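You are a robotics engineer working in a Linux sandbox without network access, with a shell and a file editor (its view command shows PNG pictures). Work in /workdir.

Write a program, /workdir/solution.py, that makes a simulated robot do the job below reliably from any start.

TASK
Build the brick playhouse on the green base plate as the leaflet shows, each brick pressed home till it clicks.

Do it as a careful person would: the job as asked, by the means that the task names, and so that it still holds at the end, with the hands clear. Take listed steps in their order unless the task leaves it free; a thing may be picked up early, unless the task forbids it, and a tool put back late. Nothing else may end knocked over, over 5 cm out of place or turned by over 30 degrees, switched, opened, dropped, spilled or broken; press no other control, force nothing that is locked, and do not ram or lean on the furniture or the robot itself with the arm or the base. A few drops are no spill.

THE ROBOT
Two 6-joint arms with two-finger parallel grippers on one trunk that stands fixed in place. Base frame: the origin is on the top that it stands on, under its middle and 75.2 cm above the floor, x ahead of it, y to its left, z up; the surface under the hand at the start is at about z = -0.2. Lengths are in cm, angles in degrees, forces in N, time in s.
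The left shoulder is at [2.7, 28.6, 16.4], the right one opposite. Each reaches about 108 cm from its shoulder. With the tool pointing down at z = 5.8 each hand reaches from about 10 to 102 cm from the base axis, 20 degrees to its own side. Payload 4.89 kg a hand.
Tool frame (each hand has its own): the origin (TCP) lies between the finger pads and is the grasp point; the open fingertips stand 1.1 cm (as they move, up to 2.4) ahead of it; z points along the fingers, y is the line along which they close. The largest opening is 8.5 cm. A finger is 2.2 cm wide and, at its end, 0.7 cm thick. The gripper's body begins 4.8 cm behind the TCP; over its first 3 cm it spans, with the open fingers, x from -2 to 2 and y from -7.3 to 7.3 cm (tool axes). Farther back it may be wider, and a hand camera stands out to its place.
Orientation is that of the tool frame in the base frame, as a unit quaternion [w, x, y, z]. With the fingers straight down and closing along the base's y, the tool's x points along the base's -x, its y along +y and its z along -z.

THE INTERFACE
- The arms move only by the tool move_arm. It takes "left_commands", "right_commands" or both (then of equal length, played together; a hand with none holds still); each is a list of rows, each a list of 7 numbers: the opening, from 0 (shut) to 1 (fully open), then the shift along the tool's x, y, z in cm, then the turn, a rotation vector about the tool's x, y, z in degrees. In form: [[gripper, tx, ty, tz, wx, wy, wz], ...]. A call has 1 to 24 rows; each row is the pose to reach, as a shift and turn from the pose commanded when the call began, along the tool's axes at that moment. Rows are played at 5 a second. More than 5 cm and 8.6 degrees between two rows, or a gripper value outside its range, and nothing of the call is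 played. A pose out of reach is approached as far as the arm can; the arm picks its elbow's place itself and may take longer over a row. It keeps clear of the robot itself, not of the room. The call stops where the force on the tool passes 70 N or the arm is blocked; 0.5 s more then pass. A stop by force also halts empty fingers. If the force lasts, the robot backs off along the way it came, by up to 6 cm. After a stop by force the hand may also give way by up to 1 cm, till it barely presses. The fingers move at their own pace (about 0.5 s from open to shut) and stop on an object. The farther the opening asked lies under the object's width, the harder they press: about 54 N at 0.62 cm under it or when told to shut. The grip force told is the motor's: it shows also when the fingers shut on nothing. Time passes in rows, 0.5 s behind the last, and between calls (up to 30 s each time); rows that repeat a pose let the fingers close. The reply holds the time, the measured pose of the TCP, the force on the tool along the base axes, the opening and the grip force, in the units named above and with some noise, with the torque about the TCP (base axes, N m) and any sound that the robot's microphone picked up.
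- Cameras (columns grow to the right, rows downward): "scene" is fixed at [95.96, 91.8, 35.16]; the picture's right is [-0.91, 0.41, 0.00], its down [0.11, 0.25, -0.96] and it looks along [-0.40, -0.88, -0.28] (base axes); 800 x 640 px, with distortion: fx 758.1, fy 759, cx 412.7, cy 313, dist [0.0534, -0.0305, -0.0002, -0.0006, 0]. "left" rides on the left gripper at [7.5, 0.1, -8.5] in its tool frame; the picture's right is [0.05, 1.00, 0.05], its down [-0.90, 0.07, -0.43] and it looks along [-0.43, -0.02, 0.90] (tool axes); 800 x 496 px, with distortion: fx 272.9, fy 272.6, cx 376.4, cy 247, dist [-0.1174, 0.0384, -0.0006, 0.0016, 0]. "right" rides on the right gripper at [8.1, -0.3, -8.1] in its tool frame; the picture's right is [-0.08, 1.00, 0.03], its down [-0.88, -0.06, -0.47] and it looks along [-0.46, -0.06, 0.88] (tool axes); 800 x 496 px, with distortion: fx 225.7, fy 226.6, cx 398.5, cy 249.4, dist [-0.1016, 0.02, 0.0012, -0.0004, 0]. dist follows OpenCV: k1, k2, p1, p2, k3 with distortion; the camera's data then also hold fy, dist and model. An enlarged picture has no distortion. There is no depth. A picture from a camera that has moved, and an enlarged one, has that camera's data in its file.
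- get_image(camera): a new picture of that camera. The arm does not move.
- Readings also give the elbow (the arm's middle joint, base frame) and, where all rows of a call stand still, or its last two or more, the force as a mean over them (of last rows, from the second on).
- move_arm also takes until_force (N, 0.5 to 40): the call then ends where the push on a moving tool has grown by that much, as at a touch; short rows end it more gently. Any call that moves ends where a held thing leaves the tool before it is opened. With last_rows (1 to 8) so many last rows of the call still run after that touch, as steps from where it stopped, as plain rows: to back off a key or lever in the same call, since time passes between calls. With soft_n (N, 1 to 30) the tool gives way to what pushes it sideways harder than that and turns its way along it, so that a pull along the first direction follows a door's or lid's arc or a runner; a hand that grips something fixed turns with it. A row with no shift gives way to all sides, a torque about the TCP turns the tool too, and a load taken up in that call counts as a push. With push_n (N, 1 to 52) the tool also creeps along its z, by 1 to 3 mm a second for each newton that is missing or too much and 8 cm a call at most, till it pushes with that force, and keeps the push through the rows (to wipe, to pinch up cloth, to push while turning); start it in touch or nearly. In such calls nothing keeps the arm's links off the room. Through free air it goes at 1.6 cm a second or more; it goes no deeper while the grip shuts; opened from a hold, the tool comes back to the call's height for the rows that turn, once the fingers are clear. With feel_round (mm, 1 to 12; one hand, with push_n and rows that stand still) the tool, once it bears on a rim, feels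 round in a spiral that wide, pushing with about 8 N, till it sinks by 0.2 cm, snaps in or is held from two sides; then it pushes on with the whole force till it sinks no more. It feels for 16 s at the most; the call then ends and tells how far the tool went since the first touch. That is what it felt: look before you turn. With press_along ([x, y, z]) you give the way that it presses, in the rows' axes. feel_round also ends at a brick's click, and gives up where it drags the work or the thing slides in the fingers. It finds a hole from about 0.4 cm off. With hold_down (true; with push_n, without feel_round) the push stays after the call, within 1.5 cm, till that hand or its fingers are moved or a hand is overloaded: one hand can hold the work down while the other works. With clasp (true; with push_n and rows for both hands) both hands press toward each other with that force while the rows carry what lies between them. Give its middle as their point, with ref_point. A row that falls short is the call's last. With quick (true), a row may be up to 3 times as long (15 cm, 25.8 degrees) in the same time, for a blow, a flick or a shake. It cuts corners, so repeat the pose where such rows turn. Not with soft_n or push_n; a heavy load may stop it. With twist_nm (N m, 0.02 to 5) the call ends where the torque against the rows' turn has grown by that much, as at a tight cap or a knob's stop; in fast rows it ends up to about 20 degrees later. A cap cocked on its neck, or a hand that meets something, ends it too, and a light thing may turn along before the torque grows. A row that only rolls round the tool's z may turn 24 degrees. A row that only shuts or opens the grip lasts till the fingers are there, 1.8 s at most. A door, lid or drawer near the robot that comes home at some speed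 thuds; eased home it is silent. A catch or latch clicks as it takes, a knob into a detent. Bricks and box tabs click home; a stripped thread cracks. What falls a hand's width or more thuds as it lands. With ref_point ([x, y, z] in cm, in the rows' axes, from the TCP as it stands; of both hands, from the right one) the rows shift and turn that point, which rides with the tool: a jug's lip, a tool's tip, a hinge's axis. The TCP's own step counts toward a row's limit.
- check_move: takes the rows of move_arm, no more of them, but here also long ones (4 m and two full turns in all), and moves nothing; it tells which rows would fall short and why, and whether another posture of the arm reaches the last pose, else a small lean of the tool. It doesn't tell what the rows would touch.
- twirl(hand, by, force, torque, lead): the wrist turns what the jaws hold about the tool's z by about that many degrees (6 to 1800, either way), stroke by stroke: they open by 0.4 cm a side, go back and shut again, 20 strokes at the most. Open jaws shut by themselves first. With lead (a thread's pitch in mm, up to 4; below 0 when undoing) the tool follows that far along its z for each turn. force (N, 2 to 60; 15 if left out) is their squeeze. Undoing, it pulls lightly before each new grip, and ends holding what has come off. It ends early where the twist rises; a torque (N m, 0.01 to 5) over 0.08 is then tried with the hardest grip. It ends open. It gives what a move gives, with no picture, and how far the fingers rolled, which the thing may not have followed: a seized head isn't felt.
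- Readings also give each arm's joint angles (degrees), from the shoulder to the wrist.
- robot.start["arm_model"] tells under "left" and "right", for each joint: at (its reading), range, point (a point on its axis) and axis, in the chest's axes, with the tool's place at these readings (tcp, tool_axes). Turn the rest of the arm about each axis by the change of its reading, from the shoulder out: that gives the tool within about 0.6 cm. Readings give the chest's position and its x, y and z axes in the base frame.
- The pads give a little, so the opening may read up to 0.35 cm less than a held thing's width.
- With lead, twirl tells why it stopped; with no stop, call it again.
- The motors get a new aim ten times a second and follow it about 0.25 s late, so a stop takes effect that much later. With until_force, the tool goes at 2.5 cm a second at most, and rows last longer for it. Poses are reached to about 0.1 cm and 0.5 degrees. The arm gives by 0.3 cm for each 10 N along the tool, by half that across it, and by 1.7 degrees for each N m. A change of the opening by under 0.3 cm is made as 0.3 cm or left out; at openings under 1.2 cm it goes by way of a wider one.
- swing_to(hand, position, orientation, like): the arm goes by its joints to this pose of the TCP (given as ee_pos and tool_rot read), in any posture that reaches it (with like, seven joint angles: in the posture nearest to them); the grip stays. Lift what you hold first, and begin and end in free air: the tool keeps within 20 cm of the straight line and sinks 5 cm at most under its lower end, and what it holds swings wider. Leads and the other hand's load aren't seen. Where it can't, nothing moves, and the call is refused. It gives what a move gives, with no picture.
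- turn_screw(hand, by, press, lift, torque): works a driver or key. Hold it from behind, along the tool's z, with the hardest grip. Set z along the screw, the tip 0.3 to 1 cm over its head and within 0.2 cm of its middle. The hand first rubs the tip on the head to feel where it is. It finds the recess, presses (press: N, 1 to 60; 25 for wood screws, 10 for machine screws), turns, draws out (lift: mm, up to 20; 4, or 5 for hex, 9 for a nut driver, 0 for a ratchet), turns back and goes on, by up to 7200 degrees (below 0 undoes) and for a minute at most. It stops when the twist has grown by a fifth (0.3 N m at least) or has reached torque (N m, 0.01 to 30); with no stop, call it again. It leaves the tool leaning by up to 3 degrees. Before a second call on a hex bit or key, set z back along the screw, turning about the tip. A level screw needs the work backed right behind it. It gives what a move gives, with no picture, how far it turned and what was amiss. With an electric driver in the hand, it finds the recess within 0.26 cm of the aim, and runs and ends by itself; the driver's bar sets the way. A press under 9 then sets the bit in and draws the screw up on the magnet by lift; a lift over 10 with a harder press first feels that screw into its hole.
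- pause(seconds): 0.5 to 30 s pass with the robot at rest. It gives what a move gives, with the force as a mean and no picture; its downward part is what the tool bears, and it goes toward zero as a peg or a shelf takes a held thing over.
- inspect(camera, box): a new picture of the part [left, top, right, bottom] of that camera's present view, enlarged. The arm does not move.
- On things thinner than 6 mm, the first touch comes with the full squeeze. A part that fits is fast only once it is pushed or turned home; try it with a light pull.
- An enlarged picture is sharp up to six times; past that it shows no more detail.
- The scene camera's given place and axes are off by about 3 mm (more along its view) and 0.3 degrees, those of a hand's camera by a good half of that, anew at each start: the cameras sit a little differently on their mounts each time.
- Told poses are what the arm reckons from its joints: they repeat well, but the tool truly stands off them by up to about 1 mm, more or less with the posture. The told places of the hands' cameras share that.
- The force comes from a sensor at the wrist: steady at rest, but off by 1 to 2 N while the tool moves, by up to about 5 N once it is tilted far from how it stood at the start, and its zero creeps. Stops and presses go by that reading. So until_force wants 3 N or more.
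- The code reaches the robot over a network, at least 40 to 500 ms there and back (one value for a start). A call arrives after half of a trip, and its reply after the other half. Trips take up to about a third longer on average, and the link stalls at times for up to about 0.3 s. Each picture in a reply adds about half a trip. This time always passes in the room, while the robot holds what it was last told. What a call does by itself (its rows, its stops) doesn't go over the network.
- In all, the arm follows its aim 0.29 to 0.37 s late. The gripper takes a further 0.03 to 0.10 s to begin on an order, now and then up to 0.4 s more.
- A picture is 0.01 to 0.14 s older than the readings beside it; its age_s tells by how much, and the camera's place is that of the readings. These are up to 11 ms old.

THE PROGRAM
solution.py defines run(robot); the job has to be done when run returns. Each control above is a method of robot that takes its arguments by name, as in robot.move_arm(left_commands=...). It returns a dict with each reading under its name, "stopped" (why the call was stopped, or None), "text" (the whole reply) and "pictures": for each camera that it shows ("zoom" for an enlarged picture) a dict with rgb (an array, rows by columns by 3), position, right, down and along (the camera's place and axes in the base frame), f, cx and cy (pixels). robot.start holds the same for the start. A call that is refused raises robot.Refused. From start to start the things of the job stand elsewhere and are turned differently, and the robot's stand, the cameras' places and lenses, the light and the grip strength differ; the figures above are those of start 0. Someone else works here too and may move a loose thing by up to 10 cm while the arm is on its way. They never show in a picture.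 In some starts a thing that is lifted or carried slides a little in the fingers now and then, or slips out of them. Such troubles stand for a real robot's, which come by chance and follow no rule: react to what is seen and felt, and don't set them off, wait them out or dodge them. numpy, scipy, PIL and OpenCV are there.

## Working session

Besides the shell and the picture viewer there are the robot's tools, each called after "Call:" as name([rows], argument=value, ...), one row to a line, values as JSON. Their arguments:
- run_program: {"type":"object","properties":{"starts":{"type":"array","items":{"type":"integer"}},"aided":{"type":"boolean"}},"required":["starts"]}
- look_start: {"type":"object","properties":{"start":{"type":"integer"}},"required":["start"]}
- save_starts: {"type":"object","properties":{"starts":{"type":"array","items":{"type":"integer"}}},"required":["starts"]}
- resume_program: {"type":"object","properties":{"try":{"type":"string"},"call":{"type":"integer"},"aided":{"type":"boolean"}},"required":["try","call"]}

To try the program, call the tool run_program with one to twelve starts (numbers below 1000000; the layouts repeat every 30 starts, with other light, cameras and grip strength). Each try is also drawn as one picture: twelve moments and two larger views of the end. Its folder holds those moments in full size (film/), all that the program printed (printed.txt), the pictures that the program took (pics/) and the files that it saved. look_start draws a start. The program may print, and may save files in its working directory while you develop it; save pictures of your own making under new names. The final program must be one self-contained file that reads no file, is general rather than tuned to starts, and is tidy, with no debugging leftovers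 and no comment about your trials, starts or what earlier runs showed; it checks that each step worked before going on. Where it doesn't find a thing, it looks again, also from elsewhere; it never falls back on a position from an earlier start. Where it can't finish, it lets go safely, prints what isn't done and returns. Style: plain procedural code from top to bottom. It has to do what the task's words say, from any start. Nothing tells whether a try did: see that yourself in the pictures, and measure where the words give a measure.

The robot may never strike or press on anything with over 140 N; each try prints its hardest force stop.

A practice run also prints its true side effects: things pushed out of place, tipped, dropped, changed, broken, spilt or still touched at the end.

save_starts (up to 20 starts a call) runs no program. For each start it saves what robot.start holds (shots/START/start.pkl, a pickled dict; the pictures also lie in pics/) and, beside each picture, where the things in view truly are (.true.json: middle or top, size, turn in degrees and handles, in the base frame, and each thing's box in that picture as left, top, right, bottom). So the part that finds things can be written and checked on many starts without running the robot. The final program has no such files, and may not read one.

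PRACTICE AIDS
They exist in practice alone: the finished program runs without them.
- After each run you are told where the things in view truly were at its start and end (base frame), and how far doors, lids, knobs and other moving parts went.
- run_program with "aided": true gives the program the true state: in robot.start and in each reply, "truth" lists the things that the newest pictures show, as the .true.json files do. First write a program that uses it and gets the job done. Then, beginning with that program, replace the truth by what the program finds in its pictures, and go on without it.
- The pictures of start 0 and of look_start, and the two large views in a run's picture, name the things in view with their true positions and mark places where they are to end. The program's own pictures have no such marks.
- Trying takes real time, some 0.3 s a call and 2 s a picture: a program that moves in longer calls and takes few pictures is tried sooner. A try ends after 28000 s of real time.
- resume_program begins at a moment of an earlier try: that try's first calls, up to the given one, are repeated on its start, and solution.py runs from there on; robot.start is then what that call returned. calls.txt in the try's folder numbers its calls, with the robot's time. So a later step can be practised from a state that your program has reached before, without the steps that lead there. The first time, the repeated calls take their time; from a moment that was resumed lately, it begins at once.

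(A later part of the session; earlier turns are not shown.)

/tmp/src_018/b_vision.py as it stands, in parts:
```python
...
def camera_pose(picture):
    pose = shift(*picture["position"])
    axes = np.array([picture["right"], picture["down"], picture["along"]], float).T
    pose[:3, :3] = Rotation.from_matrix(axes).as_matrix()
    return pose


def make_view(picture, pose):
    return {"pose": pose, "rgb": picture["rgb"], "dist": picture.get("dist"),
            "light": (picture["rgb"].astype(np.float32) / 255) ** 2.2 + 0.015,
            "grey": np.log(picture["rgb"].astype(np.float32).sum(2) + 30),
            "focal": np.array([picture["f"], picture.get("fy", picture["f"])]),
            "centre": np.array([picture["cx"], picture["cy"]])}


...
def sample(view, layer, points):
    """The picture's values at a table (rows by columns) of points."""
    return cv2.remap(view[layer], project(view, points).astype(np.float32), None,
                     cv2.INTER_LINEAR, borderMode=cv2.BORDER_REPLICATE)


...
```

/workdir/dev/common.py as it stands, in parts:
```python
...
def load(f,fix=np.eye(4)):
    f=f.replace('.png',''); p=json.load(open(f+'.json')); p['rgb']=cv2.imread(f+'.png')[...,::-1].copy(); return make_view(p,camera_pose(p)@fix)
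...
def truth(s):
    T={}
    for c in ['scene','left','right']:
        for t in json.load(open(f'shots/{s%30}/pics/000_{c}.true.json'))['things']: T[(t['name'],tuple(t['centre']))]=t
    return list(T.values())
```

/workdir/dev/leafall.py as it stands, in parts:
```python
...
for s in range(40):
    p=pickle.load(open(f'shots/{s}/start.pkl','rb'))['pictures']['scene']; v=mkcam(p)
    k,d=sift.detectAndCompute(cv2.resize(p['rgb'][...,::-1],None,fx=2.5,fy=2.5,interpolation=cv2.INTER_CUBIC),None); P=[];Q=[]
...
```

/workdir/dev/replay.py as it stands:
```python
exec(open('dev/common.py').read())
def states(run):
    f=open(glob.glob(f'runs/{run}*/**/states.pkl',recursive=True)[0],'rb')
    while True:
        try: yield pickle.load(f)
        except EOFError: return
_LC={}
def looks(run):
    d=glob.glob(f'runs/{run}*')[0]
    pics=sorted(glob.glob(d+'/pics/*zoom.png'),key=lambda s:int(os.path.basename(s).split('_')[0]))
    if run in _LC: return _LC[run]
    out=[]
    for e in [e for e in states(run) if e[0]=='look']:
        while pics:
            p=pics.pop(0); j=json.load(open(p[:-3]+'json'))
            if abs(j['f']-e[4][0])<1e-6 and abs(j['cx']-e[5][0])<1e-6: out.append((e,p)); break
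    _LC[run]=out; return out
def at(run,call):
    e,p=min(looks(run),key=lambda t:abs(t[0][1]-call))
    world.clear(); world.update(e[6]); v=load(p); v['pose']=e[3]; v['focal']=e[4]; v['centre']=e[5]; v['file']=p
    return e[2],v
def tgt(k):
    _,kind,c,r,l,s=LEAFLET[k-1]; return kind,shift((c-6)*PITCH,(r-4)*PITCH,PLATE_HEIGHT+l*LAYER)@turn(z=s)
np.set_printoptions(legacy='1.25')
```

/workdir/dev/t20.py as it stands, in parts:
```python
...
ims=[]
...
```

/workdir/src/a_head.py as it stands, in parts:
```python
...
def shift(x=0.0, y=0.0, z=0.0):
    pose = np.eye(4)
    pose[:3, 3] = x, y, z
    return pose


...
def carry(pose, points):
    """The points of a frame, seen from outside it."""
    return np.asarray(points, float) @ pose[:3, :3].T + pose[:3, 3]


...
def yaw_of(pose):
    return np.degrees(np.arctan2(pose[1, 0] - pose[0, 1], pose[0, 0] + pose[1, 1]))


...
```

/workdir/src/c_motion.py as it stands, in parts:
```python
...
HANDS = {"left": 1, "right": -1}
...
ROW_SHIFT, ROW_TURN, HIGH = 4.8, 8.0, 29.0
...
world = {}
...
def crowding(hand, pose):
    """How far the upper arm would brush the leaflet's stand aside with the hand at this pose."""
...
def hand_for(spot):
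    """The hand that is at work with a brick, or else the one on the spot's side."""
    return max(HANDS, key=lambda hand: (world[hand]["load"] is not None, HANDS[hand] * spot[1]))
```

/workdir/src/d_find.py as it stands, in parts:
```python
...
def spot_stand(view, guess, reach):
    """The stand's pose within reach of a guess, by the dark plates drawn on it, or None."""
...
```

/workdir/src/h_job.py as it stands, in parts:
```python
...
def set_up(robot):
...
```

View /workdir/dev/m1.png

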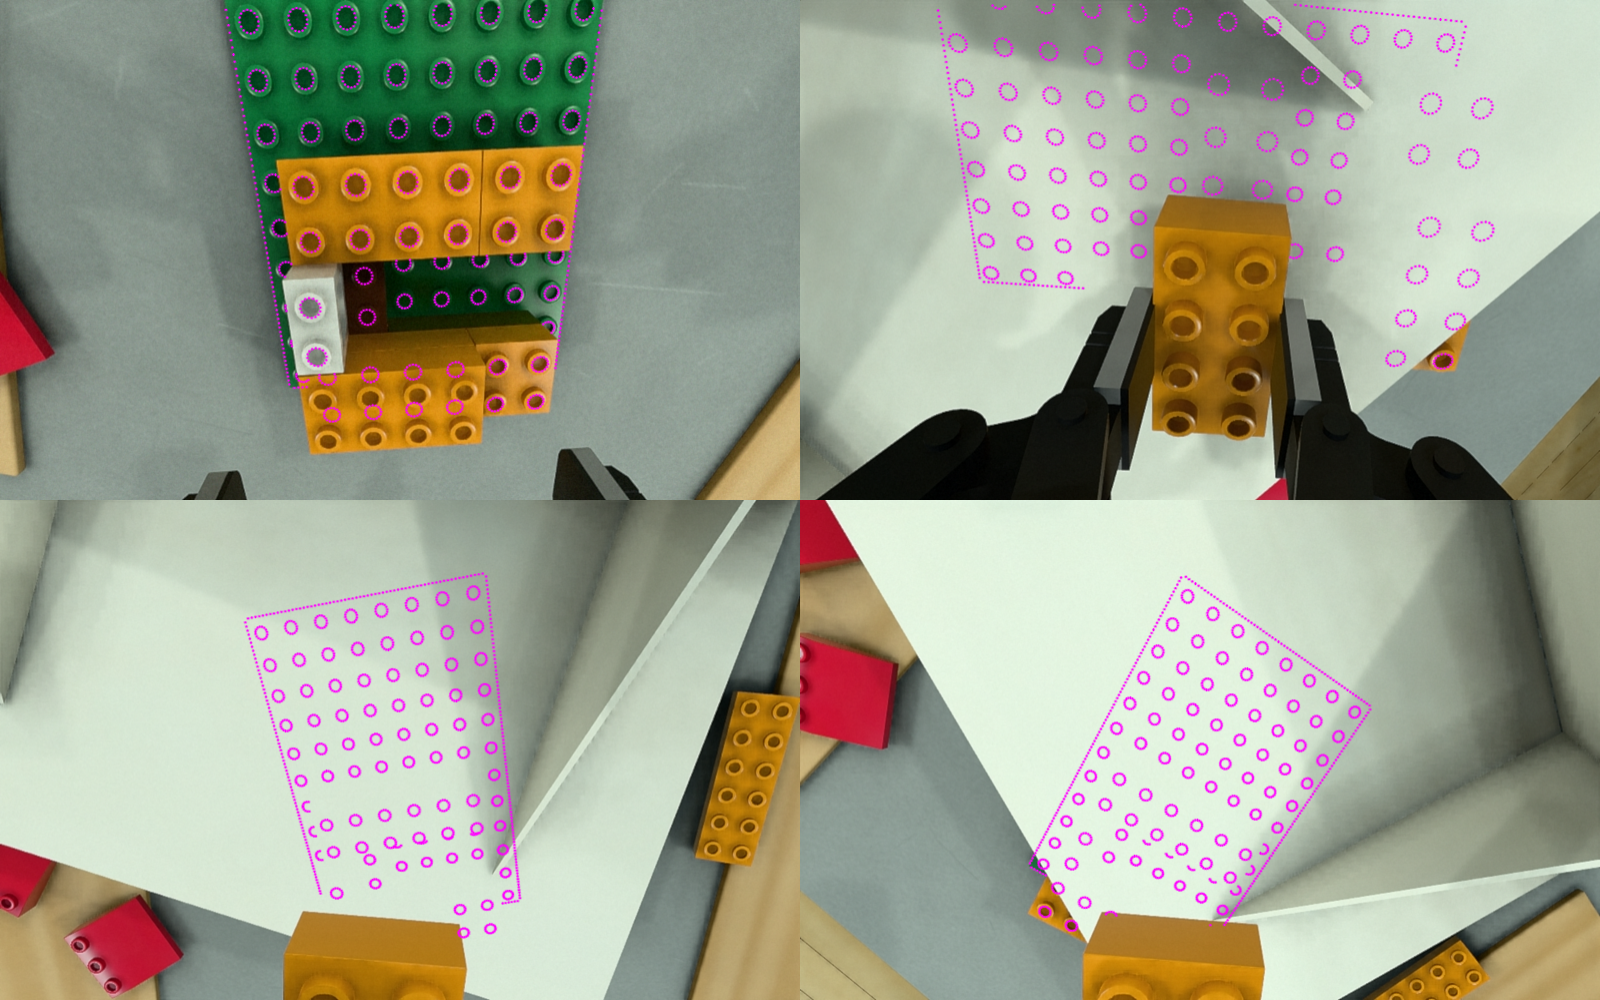

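```bash
cd /workdir; python3 - <<'E'
import pickle
s=pickle.load(open('shots/1/start.pkl','rb'))
for h in ('left','right'):
    m=s['arm_model'][h]
    print(h); 
    for k,v in m.items(): print(' ',k,v)
print({k:v for k,v in s['arm_model'].items() if k not in ('left','right')})
E
grep -l swing_to dev/*.py dev/keep/* -r; ls runs/022_start31/pics | grep scene.png | head -20 | tr '\n' ' '; ls runs/022_start31/film
```

```text
left
  at [20.35, 11.43, 0.0, 82.1, 93.53, 90.0, 20.37]
  range [[-170.0, 170.0], [-95.0, 112.0], [0.0, 0.0], [2.0, 164.0], [-66.0, 273.0], [-170.0, 170.0], [-175.0, 175.0]]
  point [[6.0, 42.0, 0.0], [1.2, 29.06, 0.0], [1.2, 29.06, 0.0], [13.66, 38.41, 41.66], [50.34, 24.81, 39.24], [45.92, 12.9, 39.24], [55.3, 9.42, 29.24]]
  axis [[0.0, 0.0, -1.0], [0.3478, 0.9376, 0.0], [0.0, 0.0, 0.0], [0.3478, 0.9376, 0.0], [-0.3478, -0.9376, 0.0], [0.9376, -0.3478, -0.0001], [0.0002, 0.0, 1.0]]
  slides [False, False, False, False, False, False, False]
  tcp [55.29, 9.42, 15.04]
  tool_axes [[-1.0, -0.0003, 0.0002], [-0.0003, 1.0, 0.0], [-0.0002, 0.0, -1.0]]
right
  at [-22.18, -6.24, 0.0, 110.36, 104.11, 90.0, -22.2]
  range [[-170.0, 170.0], [-95.0, 112.0], [0.0, 0.0], [2.0, 164.0], [-66.0, 273.0], [-170.0, 170.0], [-175.0, 175.0]]
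  point [[6.0, -42.0, 0.0], [11.21, -29.22, 0.0], [11.21, -29.22, 0.0], [1.98, -39.61, 42.25], [37.19, -53.96, 32.69], [41.98, -42.2, 32.69], [51.24, -45.97, 22.69]]
  axis [[0.0, 0.0, 1.0], [0.3775, 0.926, 0.0], [0.0, 0.0, 0.0], [0.3775, 0.926, 0.0], [-0.3775, -0.926, 0.0], [-0.926, 0.3775, 0.0002], [-0.0002, 0.0001, -1.0]]
  slides [False, False, False, False, False, False, False]
  tcp [51.24, -45.97, 8.48]
  tool_axes [[-1.0, -0.0003, 0.0002], [-0.0003, 1.0, 0.0001], [-0.0002, 0.0001, -1.0]]
{}
000_scene.png 001_scene.png 069_scene.png 077_scene.png 098_scene.png 1013_scene.png 1020_scene.png 1058_scene.png 1065_scene.png 106_scene.png 1104_scene.png 1111_scene.png 1147_scene.png 1152_scene.png 1157_scene.png 1162_scene.png 1167_scene.png 1172_scene.png 125_scene.png 133_scene.png 00_0s.png
01_146s.png
02_480s.png
03_733s.png
04_1068s.png
05_1178s.png
06_1421s.png
07_1674s.png
08_1840s.png
09_1942s.png
10_2059s.png
11_2093s.png
```

```bash
cd /workdir && cat > dev/t23.py <<'E'
exec(open('dev/replay.py').read())
class R: pass
rows=[]; ims=[]
for s in range(30):
    st=pickle.load(open(f'shots/{s}/start.pkl','rb')); r=R(); r.start=st; set_up(r)
    p=st['pictures']['scene']; v=make_view(p,camera_pose(p)); home=spot_stand(v,shift(30),22)
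    if home is None: print(s,'none'); continue
    T=truth(s); z0=min(t['centre'][2] for t in T)-.5
    poses=[(hand_for(t['centre']),shift(*t['centre'][:2],3)) for t in T]+[(h,shift(x+1,44*sd,HIGH)) for h,sd in HANDS.items() for x in (35,71)]
    def worst(P): world['stand']=P; return max(crowding(h,q) for h,q in poses)
    def parkc(P): world['stand']=P; return max(crowding(h,shift(36,39*sd,HIGH+3)) for h,sd in HANDS.items())
    ds=sorted(np.arange(-18,18.1,.5),key=abs); d=min(ds,key=lambda d:max(worst(home@shift(y=d)),.3))
    print(s,home[:2,3].round(1),round(yaw_of(home)),'crowd %.1f park %.1f shift %.1f -> %.1f'%(worst(home),parkc(home),d,worst(home@shift(y=d))))
    if abs(d)>5:
        xs,ys=np.arange(0,60,.2),np.arange(45,-45,-.2)
        pts=np.stack(np.broadcast_arrays(xs[::-1,None],ys[None],z0),-1); im=np.ascontiguousarray(sample(v,'rgb',pts)[...,::-1])
        for P,c in ((home,(0,0,255)),(home@shift(y=d),(255,0,0))):
            q=carry(P,[[0,-21.5,0],[0,21.5,0],[-15,21.5,0],[-15,-21.5,0]]); cv2.polylines(im,[np.c_[(45-q[:,1])*5,(60-q[:,0])*5].astype(np.int32)],True,c,1,cv2.LINE_AA)
        cv2.putText(im,str(s),(5,20),0,.7,(0,0,255),2); ims.append(im)
while len(ims)%4: ims.append(0*ims[0])
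cv2.imwrite('dev/m1.png',np.vstack([np.hstack(ims[k:k+4]) for k in range(0,len(ims),4)]))
E
python3 dev/t23.py
```

```text
0 [28.4  0.3] 3 crowd 1.7 park 0.0 shift 1.0 -> 0.7
1 [30.9 10.2] 11 crowd 6.0 park 2.1 shift -6.0 -> 0.2
2 [28.5 -1.5] 8 crowd 2.1 park 0.0 shift 2.5 -> 0.1
3 [29.6 -0.3] 10 crowd 2.1 park 0.0 shift 2.5 -> 0.3
4 [30.2 -2.3] 10 crowd 1.7 park 0.0 shift 2.5 -> 0.1
5 [27.9  0.8] -4 crowd 1.4 park 0.0 shift -1.5 -> 0.3
6 [29.2  2.5] -7 crowd 3.4 park 0.0 shift -4.0 -> 0.1
7 [33.5  4.8] -5 crowd 1.7 park 0.0 shift -2.0 -> 0.1
8 [28.6  8.1] -2 crowd 6.6 park 0.2 shift -7.5 -> 0.5
9 [27.2 -9.4] 3 crowd 7.0 park 1.1 shift 9.5 -> 1.0
10 [30.9 -8.7] 3 crowd 7.0 park 0.0 shift 8.0 -> 0.0
11 [31.3  5.2] 0 crowd 3.7 park 0.0 shift -4.0 -> 0.2
12 [28.3  5.6] -1 crowd 4.9 park 0.7 shift -6.0 -> 0.0
13 [27.6  1.3] 3 crowd 0.9 park 0.0 shift -0.5 -> 0.5
14 [28.6  3.1] -2 crowd 2.9 park 0.0 shift -3.0 -> 0.2
15 [27.4  1.5] 7 crowd 0.5 park 0.0 shift 0.0 -> 0.5
16 [29.2  1.5] -14 crowd 2.4 park 0.0 shift -3.5 -> 0.3
17 [30.  -7.9] 2 crowd 6.4 park 0.0 shift 8.5 -> 0.0
18 [28.8  5.9] 2 crowd 4.5 park 1.0 shift -5.0 -> 0.0
19 [33.5 10.2] -7 crowd 5.5 park 0.0 shift -10.0 -> 0.0
20 [28.7  2.4] -12 crowd 3.2 park 0.0 shift -4.5 -> 0.1
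21 [31.3 -4. ] -10 crowd 1.3 park 0.0 shift 1.5 -> 0.0
22 [30.9  7.6] -13 crowd 3.7 park 0.0 shift -9.5 -> 0.2
23 [30.2  4.1] -5 crowd 3.5 park 0.0 shift -4.0 -> 0.2
24 [29.7 -8.2] 2 crowd 6.5 park 0.0 shift 8.5 -> 0.2
25 [30.4 11.1] -5 crowd 6.1 park 0.0 shift -11.5 -> 0.2
26 [26.5  1.9] -9 crowd 2.8 park 0.0 shift -3.0 -> 0.0
27 [31.3  4.1] -4 crowd 2.5 park 0.0 shift -3.0 -> 0.0
28 [29.5 -0.3] -2 crowd 0.0 park 0.0 shift 0.0 -> 0.0
29 [25.9  1. ] -7 crowd 3.2 park 0.0 shift -2.5 -> 1.1
```

View /workdir/dev/m1.png

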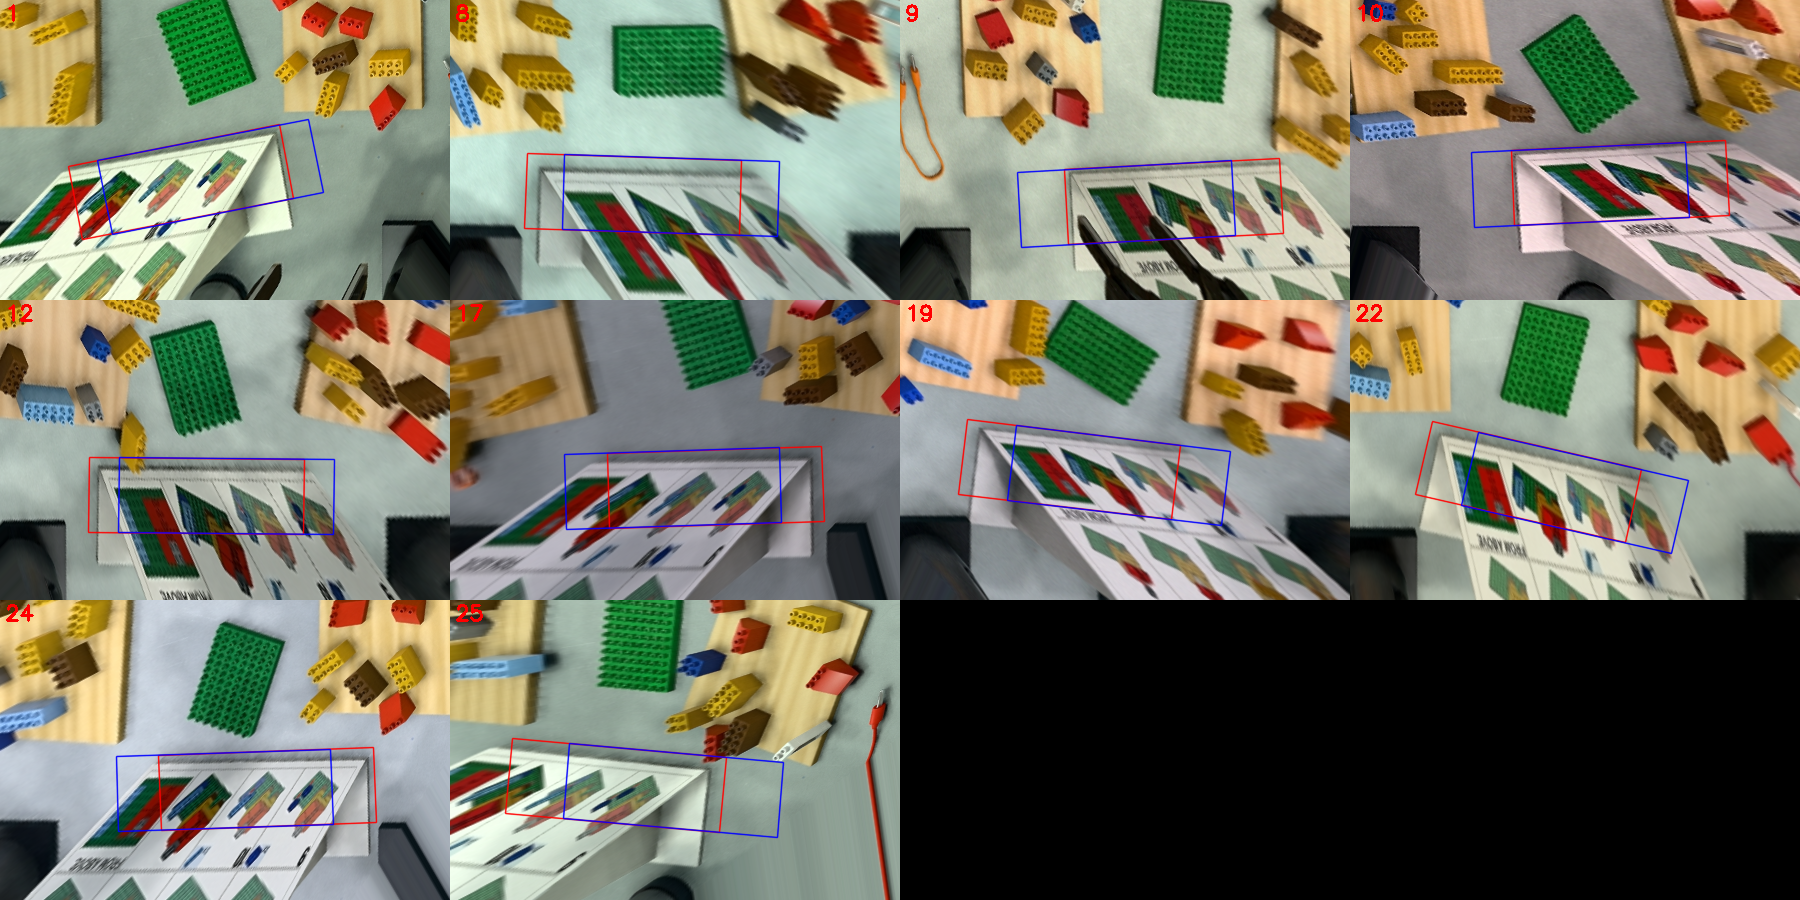

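```bash
cd /workdir && wc -l src/*.py && cat src/a_head.py src/c_motion.py
```

```text
  229 src/a_head.py
  273 src/b_vision.py
  227 src/c_motion.py
  322 src/d_find.py
  108 src/e_task.py
  330 src/f_set.py
  133 src/g_turn.py
   90 src/h_job.py
 1712 total
"""Builds the brick playhouse of the leaflet on the green base plate.

Lengths are in cm and angles in degrees. A pose is a 4 x 4 matrix. A brick's own frame lies in
the middle of its underside, with x along its rows of studs and z up.
"""
import functools
import itertools

import cv2
import numpy as np
from scipy.ndimage import gaussian_filter, gaussian_filter1d
from scipy.optimize import least_squares
from scipy.signal import fftconvolve
from scipy.sparse.csgraph import connected_components
from scipy.spatial.transform import Rotation

PITCH, LAYER, PLATE_HEIGHT, EAVE_HEIGHT = 1.6, 1.92, 0.64, 0.71
STUD_HEIGHT, STUD_RADIUS, HOLE_RADIUS, TUBE_RADIUS = 0.44, 0.465, 0.305, 0.5
ON_STUDS = 0.38  # how high over its seat a brick rests before it is pressed

# Each kind: its sort of colour, studs along x and y, and its height without the studs.
KINDS = {
    "base plate": ("green", 12, 8, PLATE_HEIGHT),
    "brown 2x4": ("warm", 4, 2, LAYER),
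    "window": ("cool", 2, 1, 2 * LAYER),
    "yellow 2x2": ("warm", 2, 2, LAYER),
    "yellow 2x4": ("warm", 4, 2, LAYER),
    "yellow 2x6": ("warm", 6, 2, LAYER),
    "roof slope": ("warm", 3, 3, LAYER),
    "grey 2x2": ("cool", 2, 2, LAYER),
    "blue 2x2": ("cool", 2, 2, LAYER),
    "light blue 2x6": ("cool", 6, 2, LAYER),
}
# Kinds that differ only in how vivid their colour is, the duller one first.
TWINS = [("brown 2x4", "yellow 2x4"), ("grey 2x2", "blue 2x2")]

# The leaflet: step, kind, the brick's middle in studs from the plate's corner, layer and turn.
LEAFLET = [
    (2, "brown 2x4", 3, 6, 0, 0),
    (2, "brown 2x4", 1, 3, 0, 90),
    (2, "brown 2x4", 5, 3, 0, 90),
    (3, "window", 3, 6.5, 1, 0),
    (4, "yellow 2x4", 1, 5, 1, 90),
    (4, "yellow 2x4", 5, 5, 1, 90),
    (4, "yellow 2x2", 1, 2, 1, 0),
    (4, "yellow 2x2", 5, 2, 1, 0),
    (5, "yellow 2x4", 1, 5, 2, 90),
    (5, "yellow 2x4", 5, 5, 2, 90),
    (6, "yellow 2x6", 3, 2, 2, 0),
    (7, "roof slope", 1.5, 5.5, 3, -90),
    (7, "roof slope", 4.5, 5.5, 3, 90),
    (8, "roof slope", 1.5, 2.5, 3, -90),
    (8, "roof slope", 4.5, 2.5, 3, 90),
    (8, "grey 2x2", 3, 6, 4, 0),
    (9, "blue 2x2", 11, 2, 0, 0),
    (9, "blue 2x2", 11, 6, 0, 0),
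    (10, "light blue 2x6", 11, 4, 1, 90),
]

# The leaflet's stand: its width, its length up the face and its lean, and on that face the
# front corner of the plate in each drawing, from the middle of the lower edge.
STAND_WIDTH, STAND_LENGTH, STAND_LEAN = 43.0, 31.5, 30.0
DRAWN_CORNERS = [(-13.0, 19.7), (-2.8, 19.3), (6.8, 19.2), (17.2, 19.6), (-14.0, 10.3), (-3.1, 10.3),
                 (6.7, 10.4), (17.2, 10.2), (-13.7, 1.4), (-3.7, 1.4), (8.6, 0.9)]


class GiveUp(Exception):
    """The job can't be taken any further."""


# ---------------------------------------------------------------- geometry

def shift(x=0.0, y=0.0, z=0.0):
    pose = np.eye(4)
    pose[:3, 3] = x, y, z
    return pose


def turn(x=0.0, y=0.0, z=0.0):
    pose = np.eye(4)
    pose[:3, :3] = Rotation.from_rotvec([x, y, z], degrees=True).as_matrix()
    return pose


def inverse(pose):
    return np.linalg.inv(pose)


def carry(pose, points):
    """The points of a frame, seen from outside it."""
    return np.asarray(points, float) @ pose[:3, :3].T + pose[:3, 3]


def turn_of(pose):
    return Rotation.from_matrix(pose[:3, :3]).as_rotvec(degrees=True)


def yaw_of(pose):
    return np.degrees(np.arctan2(pose[1, 0] - pose[0, 1], pose[0, 0] + pose[1, 1]))


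def tilt_of(pose):
    return np.degrees(np.arccos(np.clip(pose[2, 2], -1, 1)))


def wrap(angle):
    return (angle + 180) % 360 - 180


def length(vectors):
    return np.linalg.norm(vectors, axis=-1)


def unit(vectors):
    return vectors / (length(vectors)[..., None] + 1e-9)


def mesh(xs, ys, zs):
    return np.stack(np.meshgrid(xs, ys, zs, indexing="ij"), -1).reshape(-1, 3).astype(float)


def size_of(kind):
    _, along, across, height = KINDS[kind]
    return np.array([along * PITCH - 0.04, across * PITCH - 0.04, height])


def corners_of(kind, margin=0.0):
    x, y, z = size_of(kind) * [0.5, 0.5, 1] + [margin, margin, STUD_HEIGHT]
    return mesh([-x, x], [-y, y], [0, z])


def stud_grid(along, across, z):
    return mesh((np.arange(along) - (along - 1) / 2) * PITCH,
                (np.arange(across) - (across - 1) / 2) * PITCH, [z])


def studs_of(kind):
    """The middles of the studs' tops. A roof slope has one row, at its high side."""
    _, along, across, height = KINDS[kind]
    studs = stud_grid(along, across, height + STUD_HEIGHT)
    return studs[studs[:, 1] > 1] if kind == "roof slope" else studs


def rims(middles, radius=HOLE_RADIUS, facing=1):
    """Samples of the rims of round holes: point, tangent, two face normals, outward way."""
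    angles = np.arange(16) * np.pi / 8
    out = np.tile(np.c_[np.cos(angles), np.sin(angles), 0 * angles], (len(middles), 1))
    normal = 0 * out + [0, 0, facing]
    points = np.repeat(middles, 16, 0) + radius * out
    return np.stack([points, np.cross(normal, out), normal, normal, out], 1)


@functools.cache
def outline(kind):
    """Samples of a brick's straight edges, like those of rims but with no outward way."""
    x, y, z = size_of(kind) * [0.5, 0.5, 1]
    top = [(y - PITCH, z), (-y, EAVE_HEIGHT)] if kind == "roof slope" else [(-y, z)]
    section = np.array([(0, *corner) for corner in [(-y, 0), (y, 0), (y, z)] + top])
    following = np.roll(section, -1, 0)
    end = np.array([1.0, 0, 0])
    normals = unit(np.cross(following - section, end))
    edges = []
    for k, (a, b) in enumerate(zip(section, following)):
        if normals[k - 1] @ normals[k] < 0.8:
            edges.append((a - x * end, a + x * end, normals[k - 1], normals[k]))
        edges += [(a + x * way, b + x * way, normals[k], way) for way in (end, -end)]
    return np.array([(a + unit(b - a) * s, unit(b - a), first, second, 0 * a)
                     for a, b, first, second in edges
                     for s in np.arange(0.2, length(b - a) - 0.15, 0.2)])


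@functools.cache
def edges_of(kind):
    """Samples of the holes in a brick's studs, of the tubes in its underside and of its outline."""
    tubes = stud_grid(KINDS[kind][1] - 1, KINDS[kind][2] - 1, 0)
    return np.concatenate([rims(studs_of(kind)), rims(tubes, TUBE_RADIUS, -1), outline(kind)])


def stud_ends(kind):
    """Samples, like those of an outline, of the studs' outer rims as they show from the side."""
    ends = rims(studs_of(kind), STUD_RADIUS)
    return np.stack([ends[:, 0], ends[:, 1], ends[:, 4] / 5, ends[:, 4] / 5, 0 * ends[:, 4]], 1)


def lies_of(kind):
    """A brick's turns onto each face that it can lie on."""
    if kind == "roof slope":
        return [turn(), turn(x=-90), turn(y=90), turn(y=-90), turn(x=155)]
    return [turn(), turn(x=90), turn(y=90), turn(x=180)]


def slope_height(y):
    """The height of a roof slope's top, from its eave up to its row of studs."""
    half = size_of("roof slope")[1] / 2
    return np.interp(y, [-half, half - PITCH], [EAVE_HEIGHT, LAYER])


def gaps_to(points, kind, pose):
    """How far each point is outside a brick and its studs (below 0: inside)."""
    local = carry(inverse(pose), points)
    x, y, z = size_of(kind) * [0.5, 0.5, 1]
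    top = slope_height(local[..., 1]) if kind == "roof slope" else z
    body = np.maximum.reduce([abs(local[..., 0]) - x, abs(local[..., 1]) - y,
                              local[..., 2] - top, -local[..., 2]])
    beside = length(local[..., None, :2] - studs_of(kind)[:, :2]).min(-1) - STUD_RADIUS
    return np.minimum(body, np.maximum(beside, abs(local[..., 2] - z) - STUD_HEIGHT))


def top_of(kind, pose):
    return carry(pose, corners_of(kind))[:, 2].max()


def foot_of(kind, pose):
    return carry(pose, np.r_[outline(kind), stud_ends(kind)][:, 0])[:, 2].min()


def overlap(kind, pose, other_kind, other_pose):
    x, y, _ = size_of(kind) / 2 - 0.5
    inside = mesh(np.linspace(-x, x, 7), np.linspace(-y, y, 3), [0.6])
    return gaps_to(carry(pose, inside), other_kind, other_pose).min() < 0


def hidden_by(points, eye, kind, pose):
    """Whether a brick lies between each point and the eye."""
    start, end = carry(inverse(pose), points), carry(inverse(pose), eye)
    box = size_of(kind) * [[-0.5, -0.5, 0], [0.5, 0.5, 1]]
    crossings = (box[:, None] - start) / (end - start + 1e-9)
    return crossings.max(0).min(1) > np.maximum(crossings.min(0).max(1), 0.005)


# ---------------------------------------------------------------- the arms
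# A hand's frame is its tool frame turned upright: z points from the fingertips to the wrist and
# the camera rides on the side of -x.

HANDS = {"left": 1, "right": -1}
UPRIGHT = np.diag([-1.0, 1.0, -1.0, 1.0])
FULL_GAP, HAND_LENGTH = 8.52, 24.2
SHOULDER_HEIGHT, UPPER_ARM, FOREARM, ARM_OFFSET, WRIST_LENGTH = 16.4, 42.5, 39.2, 13.3, 10.0
ROW_SHIFT, ROW_TURN, HIGH = 4.8, 8.0, 29.0

# What is known of the robot and the room; run() fills it.
world = {}


def tip_length(gap):
    """How far the fingertips stand ahead of the tool's origin at this opening."""
    return np.interp(gap, [0, 1.6, 3.2, 4.8, 6.4, 7.4, 8.5], [2.42, 2.45, 2.36, 2.17, 1.83, 1.52, 1.1])


def measured(hand):
    w, x, y, z = world["reading"][hand + "_tool_rot"]
    pose = shift(*world["reading"][hand + "_ee_pos"])
    pose[:3, :3] = Rotation.from_quat([x, y, z, w]).as_matrix()
    return pose @ UPRIGHT


def finger_gap(hand):
    return world["reading"][hand + "_finger_gap"]


def fingertips(hand):
    return measured(hand) @ shift(z=-tip_length(finger_gap(hand)))


def force_on(hand):
    return np.array(world["reading"][hand + "_force"])


def arm_heading(hand, pose):
    x, y = carry(pose, [0, 0, HAND_LENGTH])[:2] - world[hand]["foot"]
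    aside = np.arcsin(ARM_OFFSET / max(np.hypot(x, y), ARM_OFFSET))
    return np.degrees(np.arctan2(y, x) + HANDS[hand] * aside)


def wrist_angle(hand, pose):
    return wrap(yaw_of(pose) - arm_heading(hand, pose))


def wrist_points(hand, pose):
    """Points along the middle of the arm, from the gripper's body to the end of the forearm."""
    across = carry(turn(z=arm_heading(hand, pose)), [0, 1, 0])
    body, wrist = carry(pose, [[0, 0, 10], [0, 0, HAND_LENGTH]])
    behind = wrist + WRIST_LENGTH * unit(np.cross(pose[:3, 2], across))
    joints = [body, wrist, behind, behind + ARM_OFFSET * HANDS[hand] * across]
    return np.concatenate([np.linspace(a, b, 4) for a, b in zip(joints, joints[1:])])


def gap_to_stand(points):
    local = carry(inverse(world["stand"] @ turn(y=-STAND_LEAN)), points)
    return length(local - np.clip(local, [-1, -STAND_WIDTH / 2, 0], [0, STAND_WIDTH / 2, STAND_LENGTH])).min()


def clear_of_stand(hand, pose, round_tips, round_wrist=6.5):
    """Whether the fingers, the gripper, its camera and the wrist keep off the leaflet's stand."""
    bulk = np.r_[carry(pose, [[0, -3, 6], [0, 3, 6], [-7.5, 0, 9]]), wrist_points(hand, pose)]
    return gap_to_stand(bulk) > round_wrist and gap_to_stand(carry(pose, [0, 0, -2])) > round_tips


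def crowding(hand, pose):
    """How far the upper arm would brush the leaflet's stand aside with the hand at this pose."""
    shoulder = shift(*world[hand]["foot"], SHOULDER_HEIGHT) @ turn(z=arm_heading(hand, pose))
    x, _, z = carry(inverse(shoulder), wrist_points(hand, pose)[-1])
    bend = (UPPER_ARM ** 2 + x * x + z * z - FOREARM ** 2) / (2 * UPPER_ARM * np.hypot(x, z))
    rise = np.degrees(np.arctan2(z, x) + np.arccos(min(bend, 1)))
    points = mesh(np.linspace(0, 25, 11), [-ARM_OFFSET * HANDS[hand]], [0])
    return max(7 - gap_to_stand(carry(shoulder @ turn(y=-rise), points)), 0)


def reachable(hand, pose, spare=1.0):
    """Whether a hand can get to a pose, with something to spare for corrections."""
    points = wrist_points(hand, pose)
    stretch = points[-1] - [*world[hand]["foot"], SHOULDER_HEIGHT]
    return (abs(wrist_angle(hand, pose)) < 173 - 6 * spare - tilt_of(pose) / 3
            and length(stretch[:2]) > 12 + spare and length(stretch) < UPPER_ARM + FOREARM - 1 - spare
            and points[3:, 2].min() > world["table"] + 11 and clear_of_stand(hand, pose, 1, 5.7 + spare))


def path(hand, start, goal, step=ROW_SHIFT):
    """The poses of a straight way, turning to the side that the wrist allows."""
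    ends = []
    for pose in (start, goal):
        yaw = arm_heading(hand, pose) + wrist_angle(hand, pose)
        ends.append(np.r_[pose[:3, 3], turn_of(pose @ turn(z=-yaw)), yaw])
    change = ends[1] - ends[0]
    count = int(max(length(change[:3]) / step, length(change[3:]) / ROW_TURN)) + 1
    return [shift(*values[:3]) @ turn(*values[3:6]) @ turn(z=values[6])
            for values in np.linspace(*ends, count + 1)[1:]]


def listen(reply):
    """Counts the bricks that have clicked home and not popped up again."""
    for line in reply["text"].splitlines():
        if line.startswith("heard"):
            world["clicks"] += line.count("click") - line.count("pop")


def play(paths, **options):
    """Takes the hands along their poses. Returns whether they got to the end unstopped."""
    count = max(map(len, paths.values()))
    for first in range(0, count, 21):
        parts = {hand: (poses + poses[-1:] * count)[first:min(first + 21, count)]
                 for hand, poses in paths.items()}
        commands = {}
        for hand, poses in parts.items():
            steps = [UPRIGHT @ inverse(world[hand]["aim"]) @ pose @ UPRIGHT for pose in poses]
            opening = min(world[hand]["gap"] / FULL_GAP, 1.0)
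            commands[hand + "_commands"] = [np.r_[opening, step[:3, 3], turn_of(step)].tolist()
                                            for step in steps]
        reply = world["reading"] = world["robot"].move_arm(**commands, **options)
        listen(reply)
        for hand, poses in parts.items():
            follow_aim(hand, poses, reply["stopped"])
        if reply["stopped"]:
            return False
    return True


def follow_aim(hand, poses, stopped):
    """Keeps track of the commanded pose, round which the measured one scatters a little."""
    now, aim = measured(hand), poses[-1]
    if stopped:
        way = [pose for start, goal in zip([world[hand]["aim"]] + poses, poses)
               for pose in path(hand, start, goal, 0.04)]
        aim = min(way, key=lambda pose: length(pose[:3, 3] - now[:3, 3]))
    error, load = inverse(aim) @ now, length(force_on(hand))
    if length(error[:3, 3]) > 0.3 + 0.07 * load or length(turn_of(error)) > 1.2 + 0.2 * load:
        aim = now
    elif load < 6:
        aim = aim @ shift(*error[:3, 3] * [0.6, 0.6, 0.3 * (load < 2)]) @ turn(*0.4 * turn_of(error))
    world[hand]["aim"] = aim


def move(hand, *legs, **options):
    """Takes a hand along legs, each a goal and the length of the steps that lead to it."""
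    poses = [world[hand]["aim"]]
    for goal, step in legs:
        poses += path(hand, poses[-1], goal, step)
    return play({hand: poses[1:]}, **options)


def set_fingers(hand, gap):
    world[hand]["gap"] = gap
    play({hand: [world[hand]["aim"]] * 2})


def raised(pose, height):
    """The pose, lifted to this height if it lies lower."""
    return shift(z=max(height - pose[2, 3], 0)) @ pose


def standing_things():
    """Kind and pose of all that is known to stand on the table."""
    things = [(brick["kind"], brick["pose"]) for brick in world["loose"]]
    if world["plate"] is not None:
        things += [(kind, world["plate"] @ pose) for kind, pose in world["built"]]
    return things


def travel(hand, goal):
    """Takes a hand to a pose, with its fingers and its load clear of all that stands on the way."""
    other, = set(HANDS) - {hand}
    park(other)
    start, load = world[hand]["aim"], world[hand]["load"]
    way = np.linspace(start[:2, 3], goal[:2, 3], 20)
    tops = [top_of(*thing) for thing in standing_things() if length(way - thing[1][:2, 3]).min() < 14]
    hanging = 2.5 if load is None else max(pose[2, 3] - foot_of(load["kind"], pose @ load["held"])
                                           for pose in (start, goal))
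    height = max(tops + [world["table"] + 3.2]) + 1.8 + hanging
    while height < HIGH + 3 and not all(clear_of_stand(hand, pose, 7)
                                        for pose in path(hand, raised(start, height), raised(goal, height))):
        height += 2
    poses = [raised(start, height), raised(goal, height), goal]
    legs = [(pose, ROW_SHIFT if load is None else 3.0)
            for pose, last in zip(poses, [start] + poses) if not np.allclose(pose, last)]
    return not legs or move(hand, *legs)


def park(*hands):
    """Folds the arms back, out of each other's way and clear of the leaflet's stand."""
    paths = {}
    for hand in hands:
        start, goal = world[hand]["aim"], shift(36, 39 * HANDS[hand], HIGH + 3)
        if length(start[:3, 3] - goal[:3, 3]) > 1:
            paths[hand] = path(hand, start, raised(start, HIGH - 3)) + path(hand, raised(start, HIGH - 3), goal)
    if paths:
        play(paths)


def look(hand, points):
    """An enlarged picture of these points from a hand's camera."""
    whole = dict(world[hand]["lens"], pose=measured(hand) @ world[hand]["mount"])
    size = np.array(whole["rgb"].shape[1::-1])
    pixels = project(whole, points)
    low = np.clip(pixels.min(0), 0, size - 40)
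    high = np.clip(pixels.max(0), low + 40, size)
    reply = world["robot"].inspect(camera=hand, box=[int(side) for side in (*low, *high)])
    listen(reply)
    picture = reply["pictures"]["zoom"]
    return make_view(picture, camera_pose(picture) @ world[hand]["camera error"])


def look_down(hand, spot, height=HIGH, yaw=0.0, half=(12, 18)):
    """Takes a hand over a spot and looks at the table round it."""
    if world[hand]["load"] is None:
        world[hand]["gap"] = FULL_GAP
    frame = shift(*spot[:2]) @ turn(z=yaw)
    while not clear_of_stand(hand, frame @ shift(1, 0, height), 7):
        height += 2
    travel(hand, frame @ shift(1, 0, height))
    return look(hand, carry(frame, mesh([-half[0], half[0]], [-half[1], half[1]], [2.5])))


def hand_for(spot):
    """The hand that is at work with a brick, or else the one on the spot's side."""
    return max(HANDS, key=lambda hand: (world[hand]["load"] is not None, HANDS[hand] * spot[1]))
```

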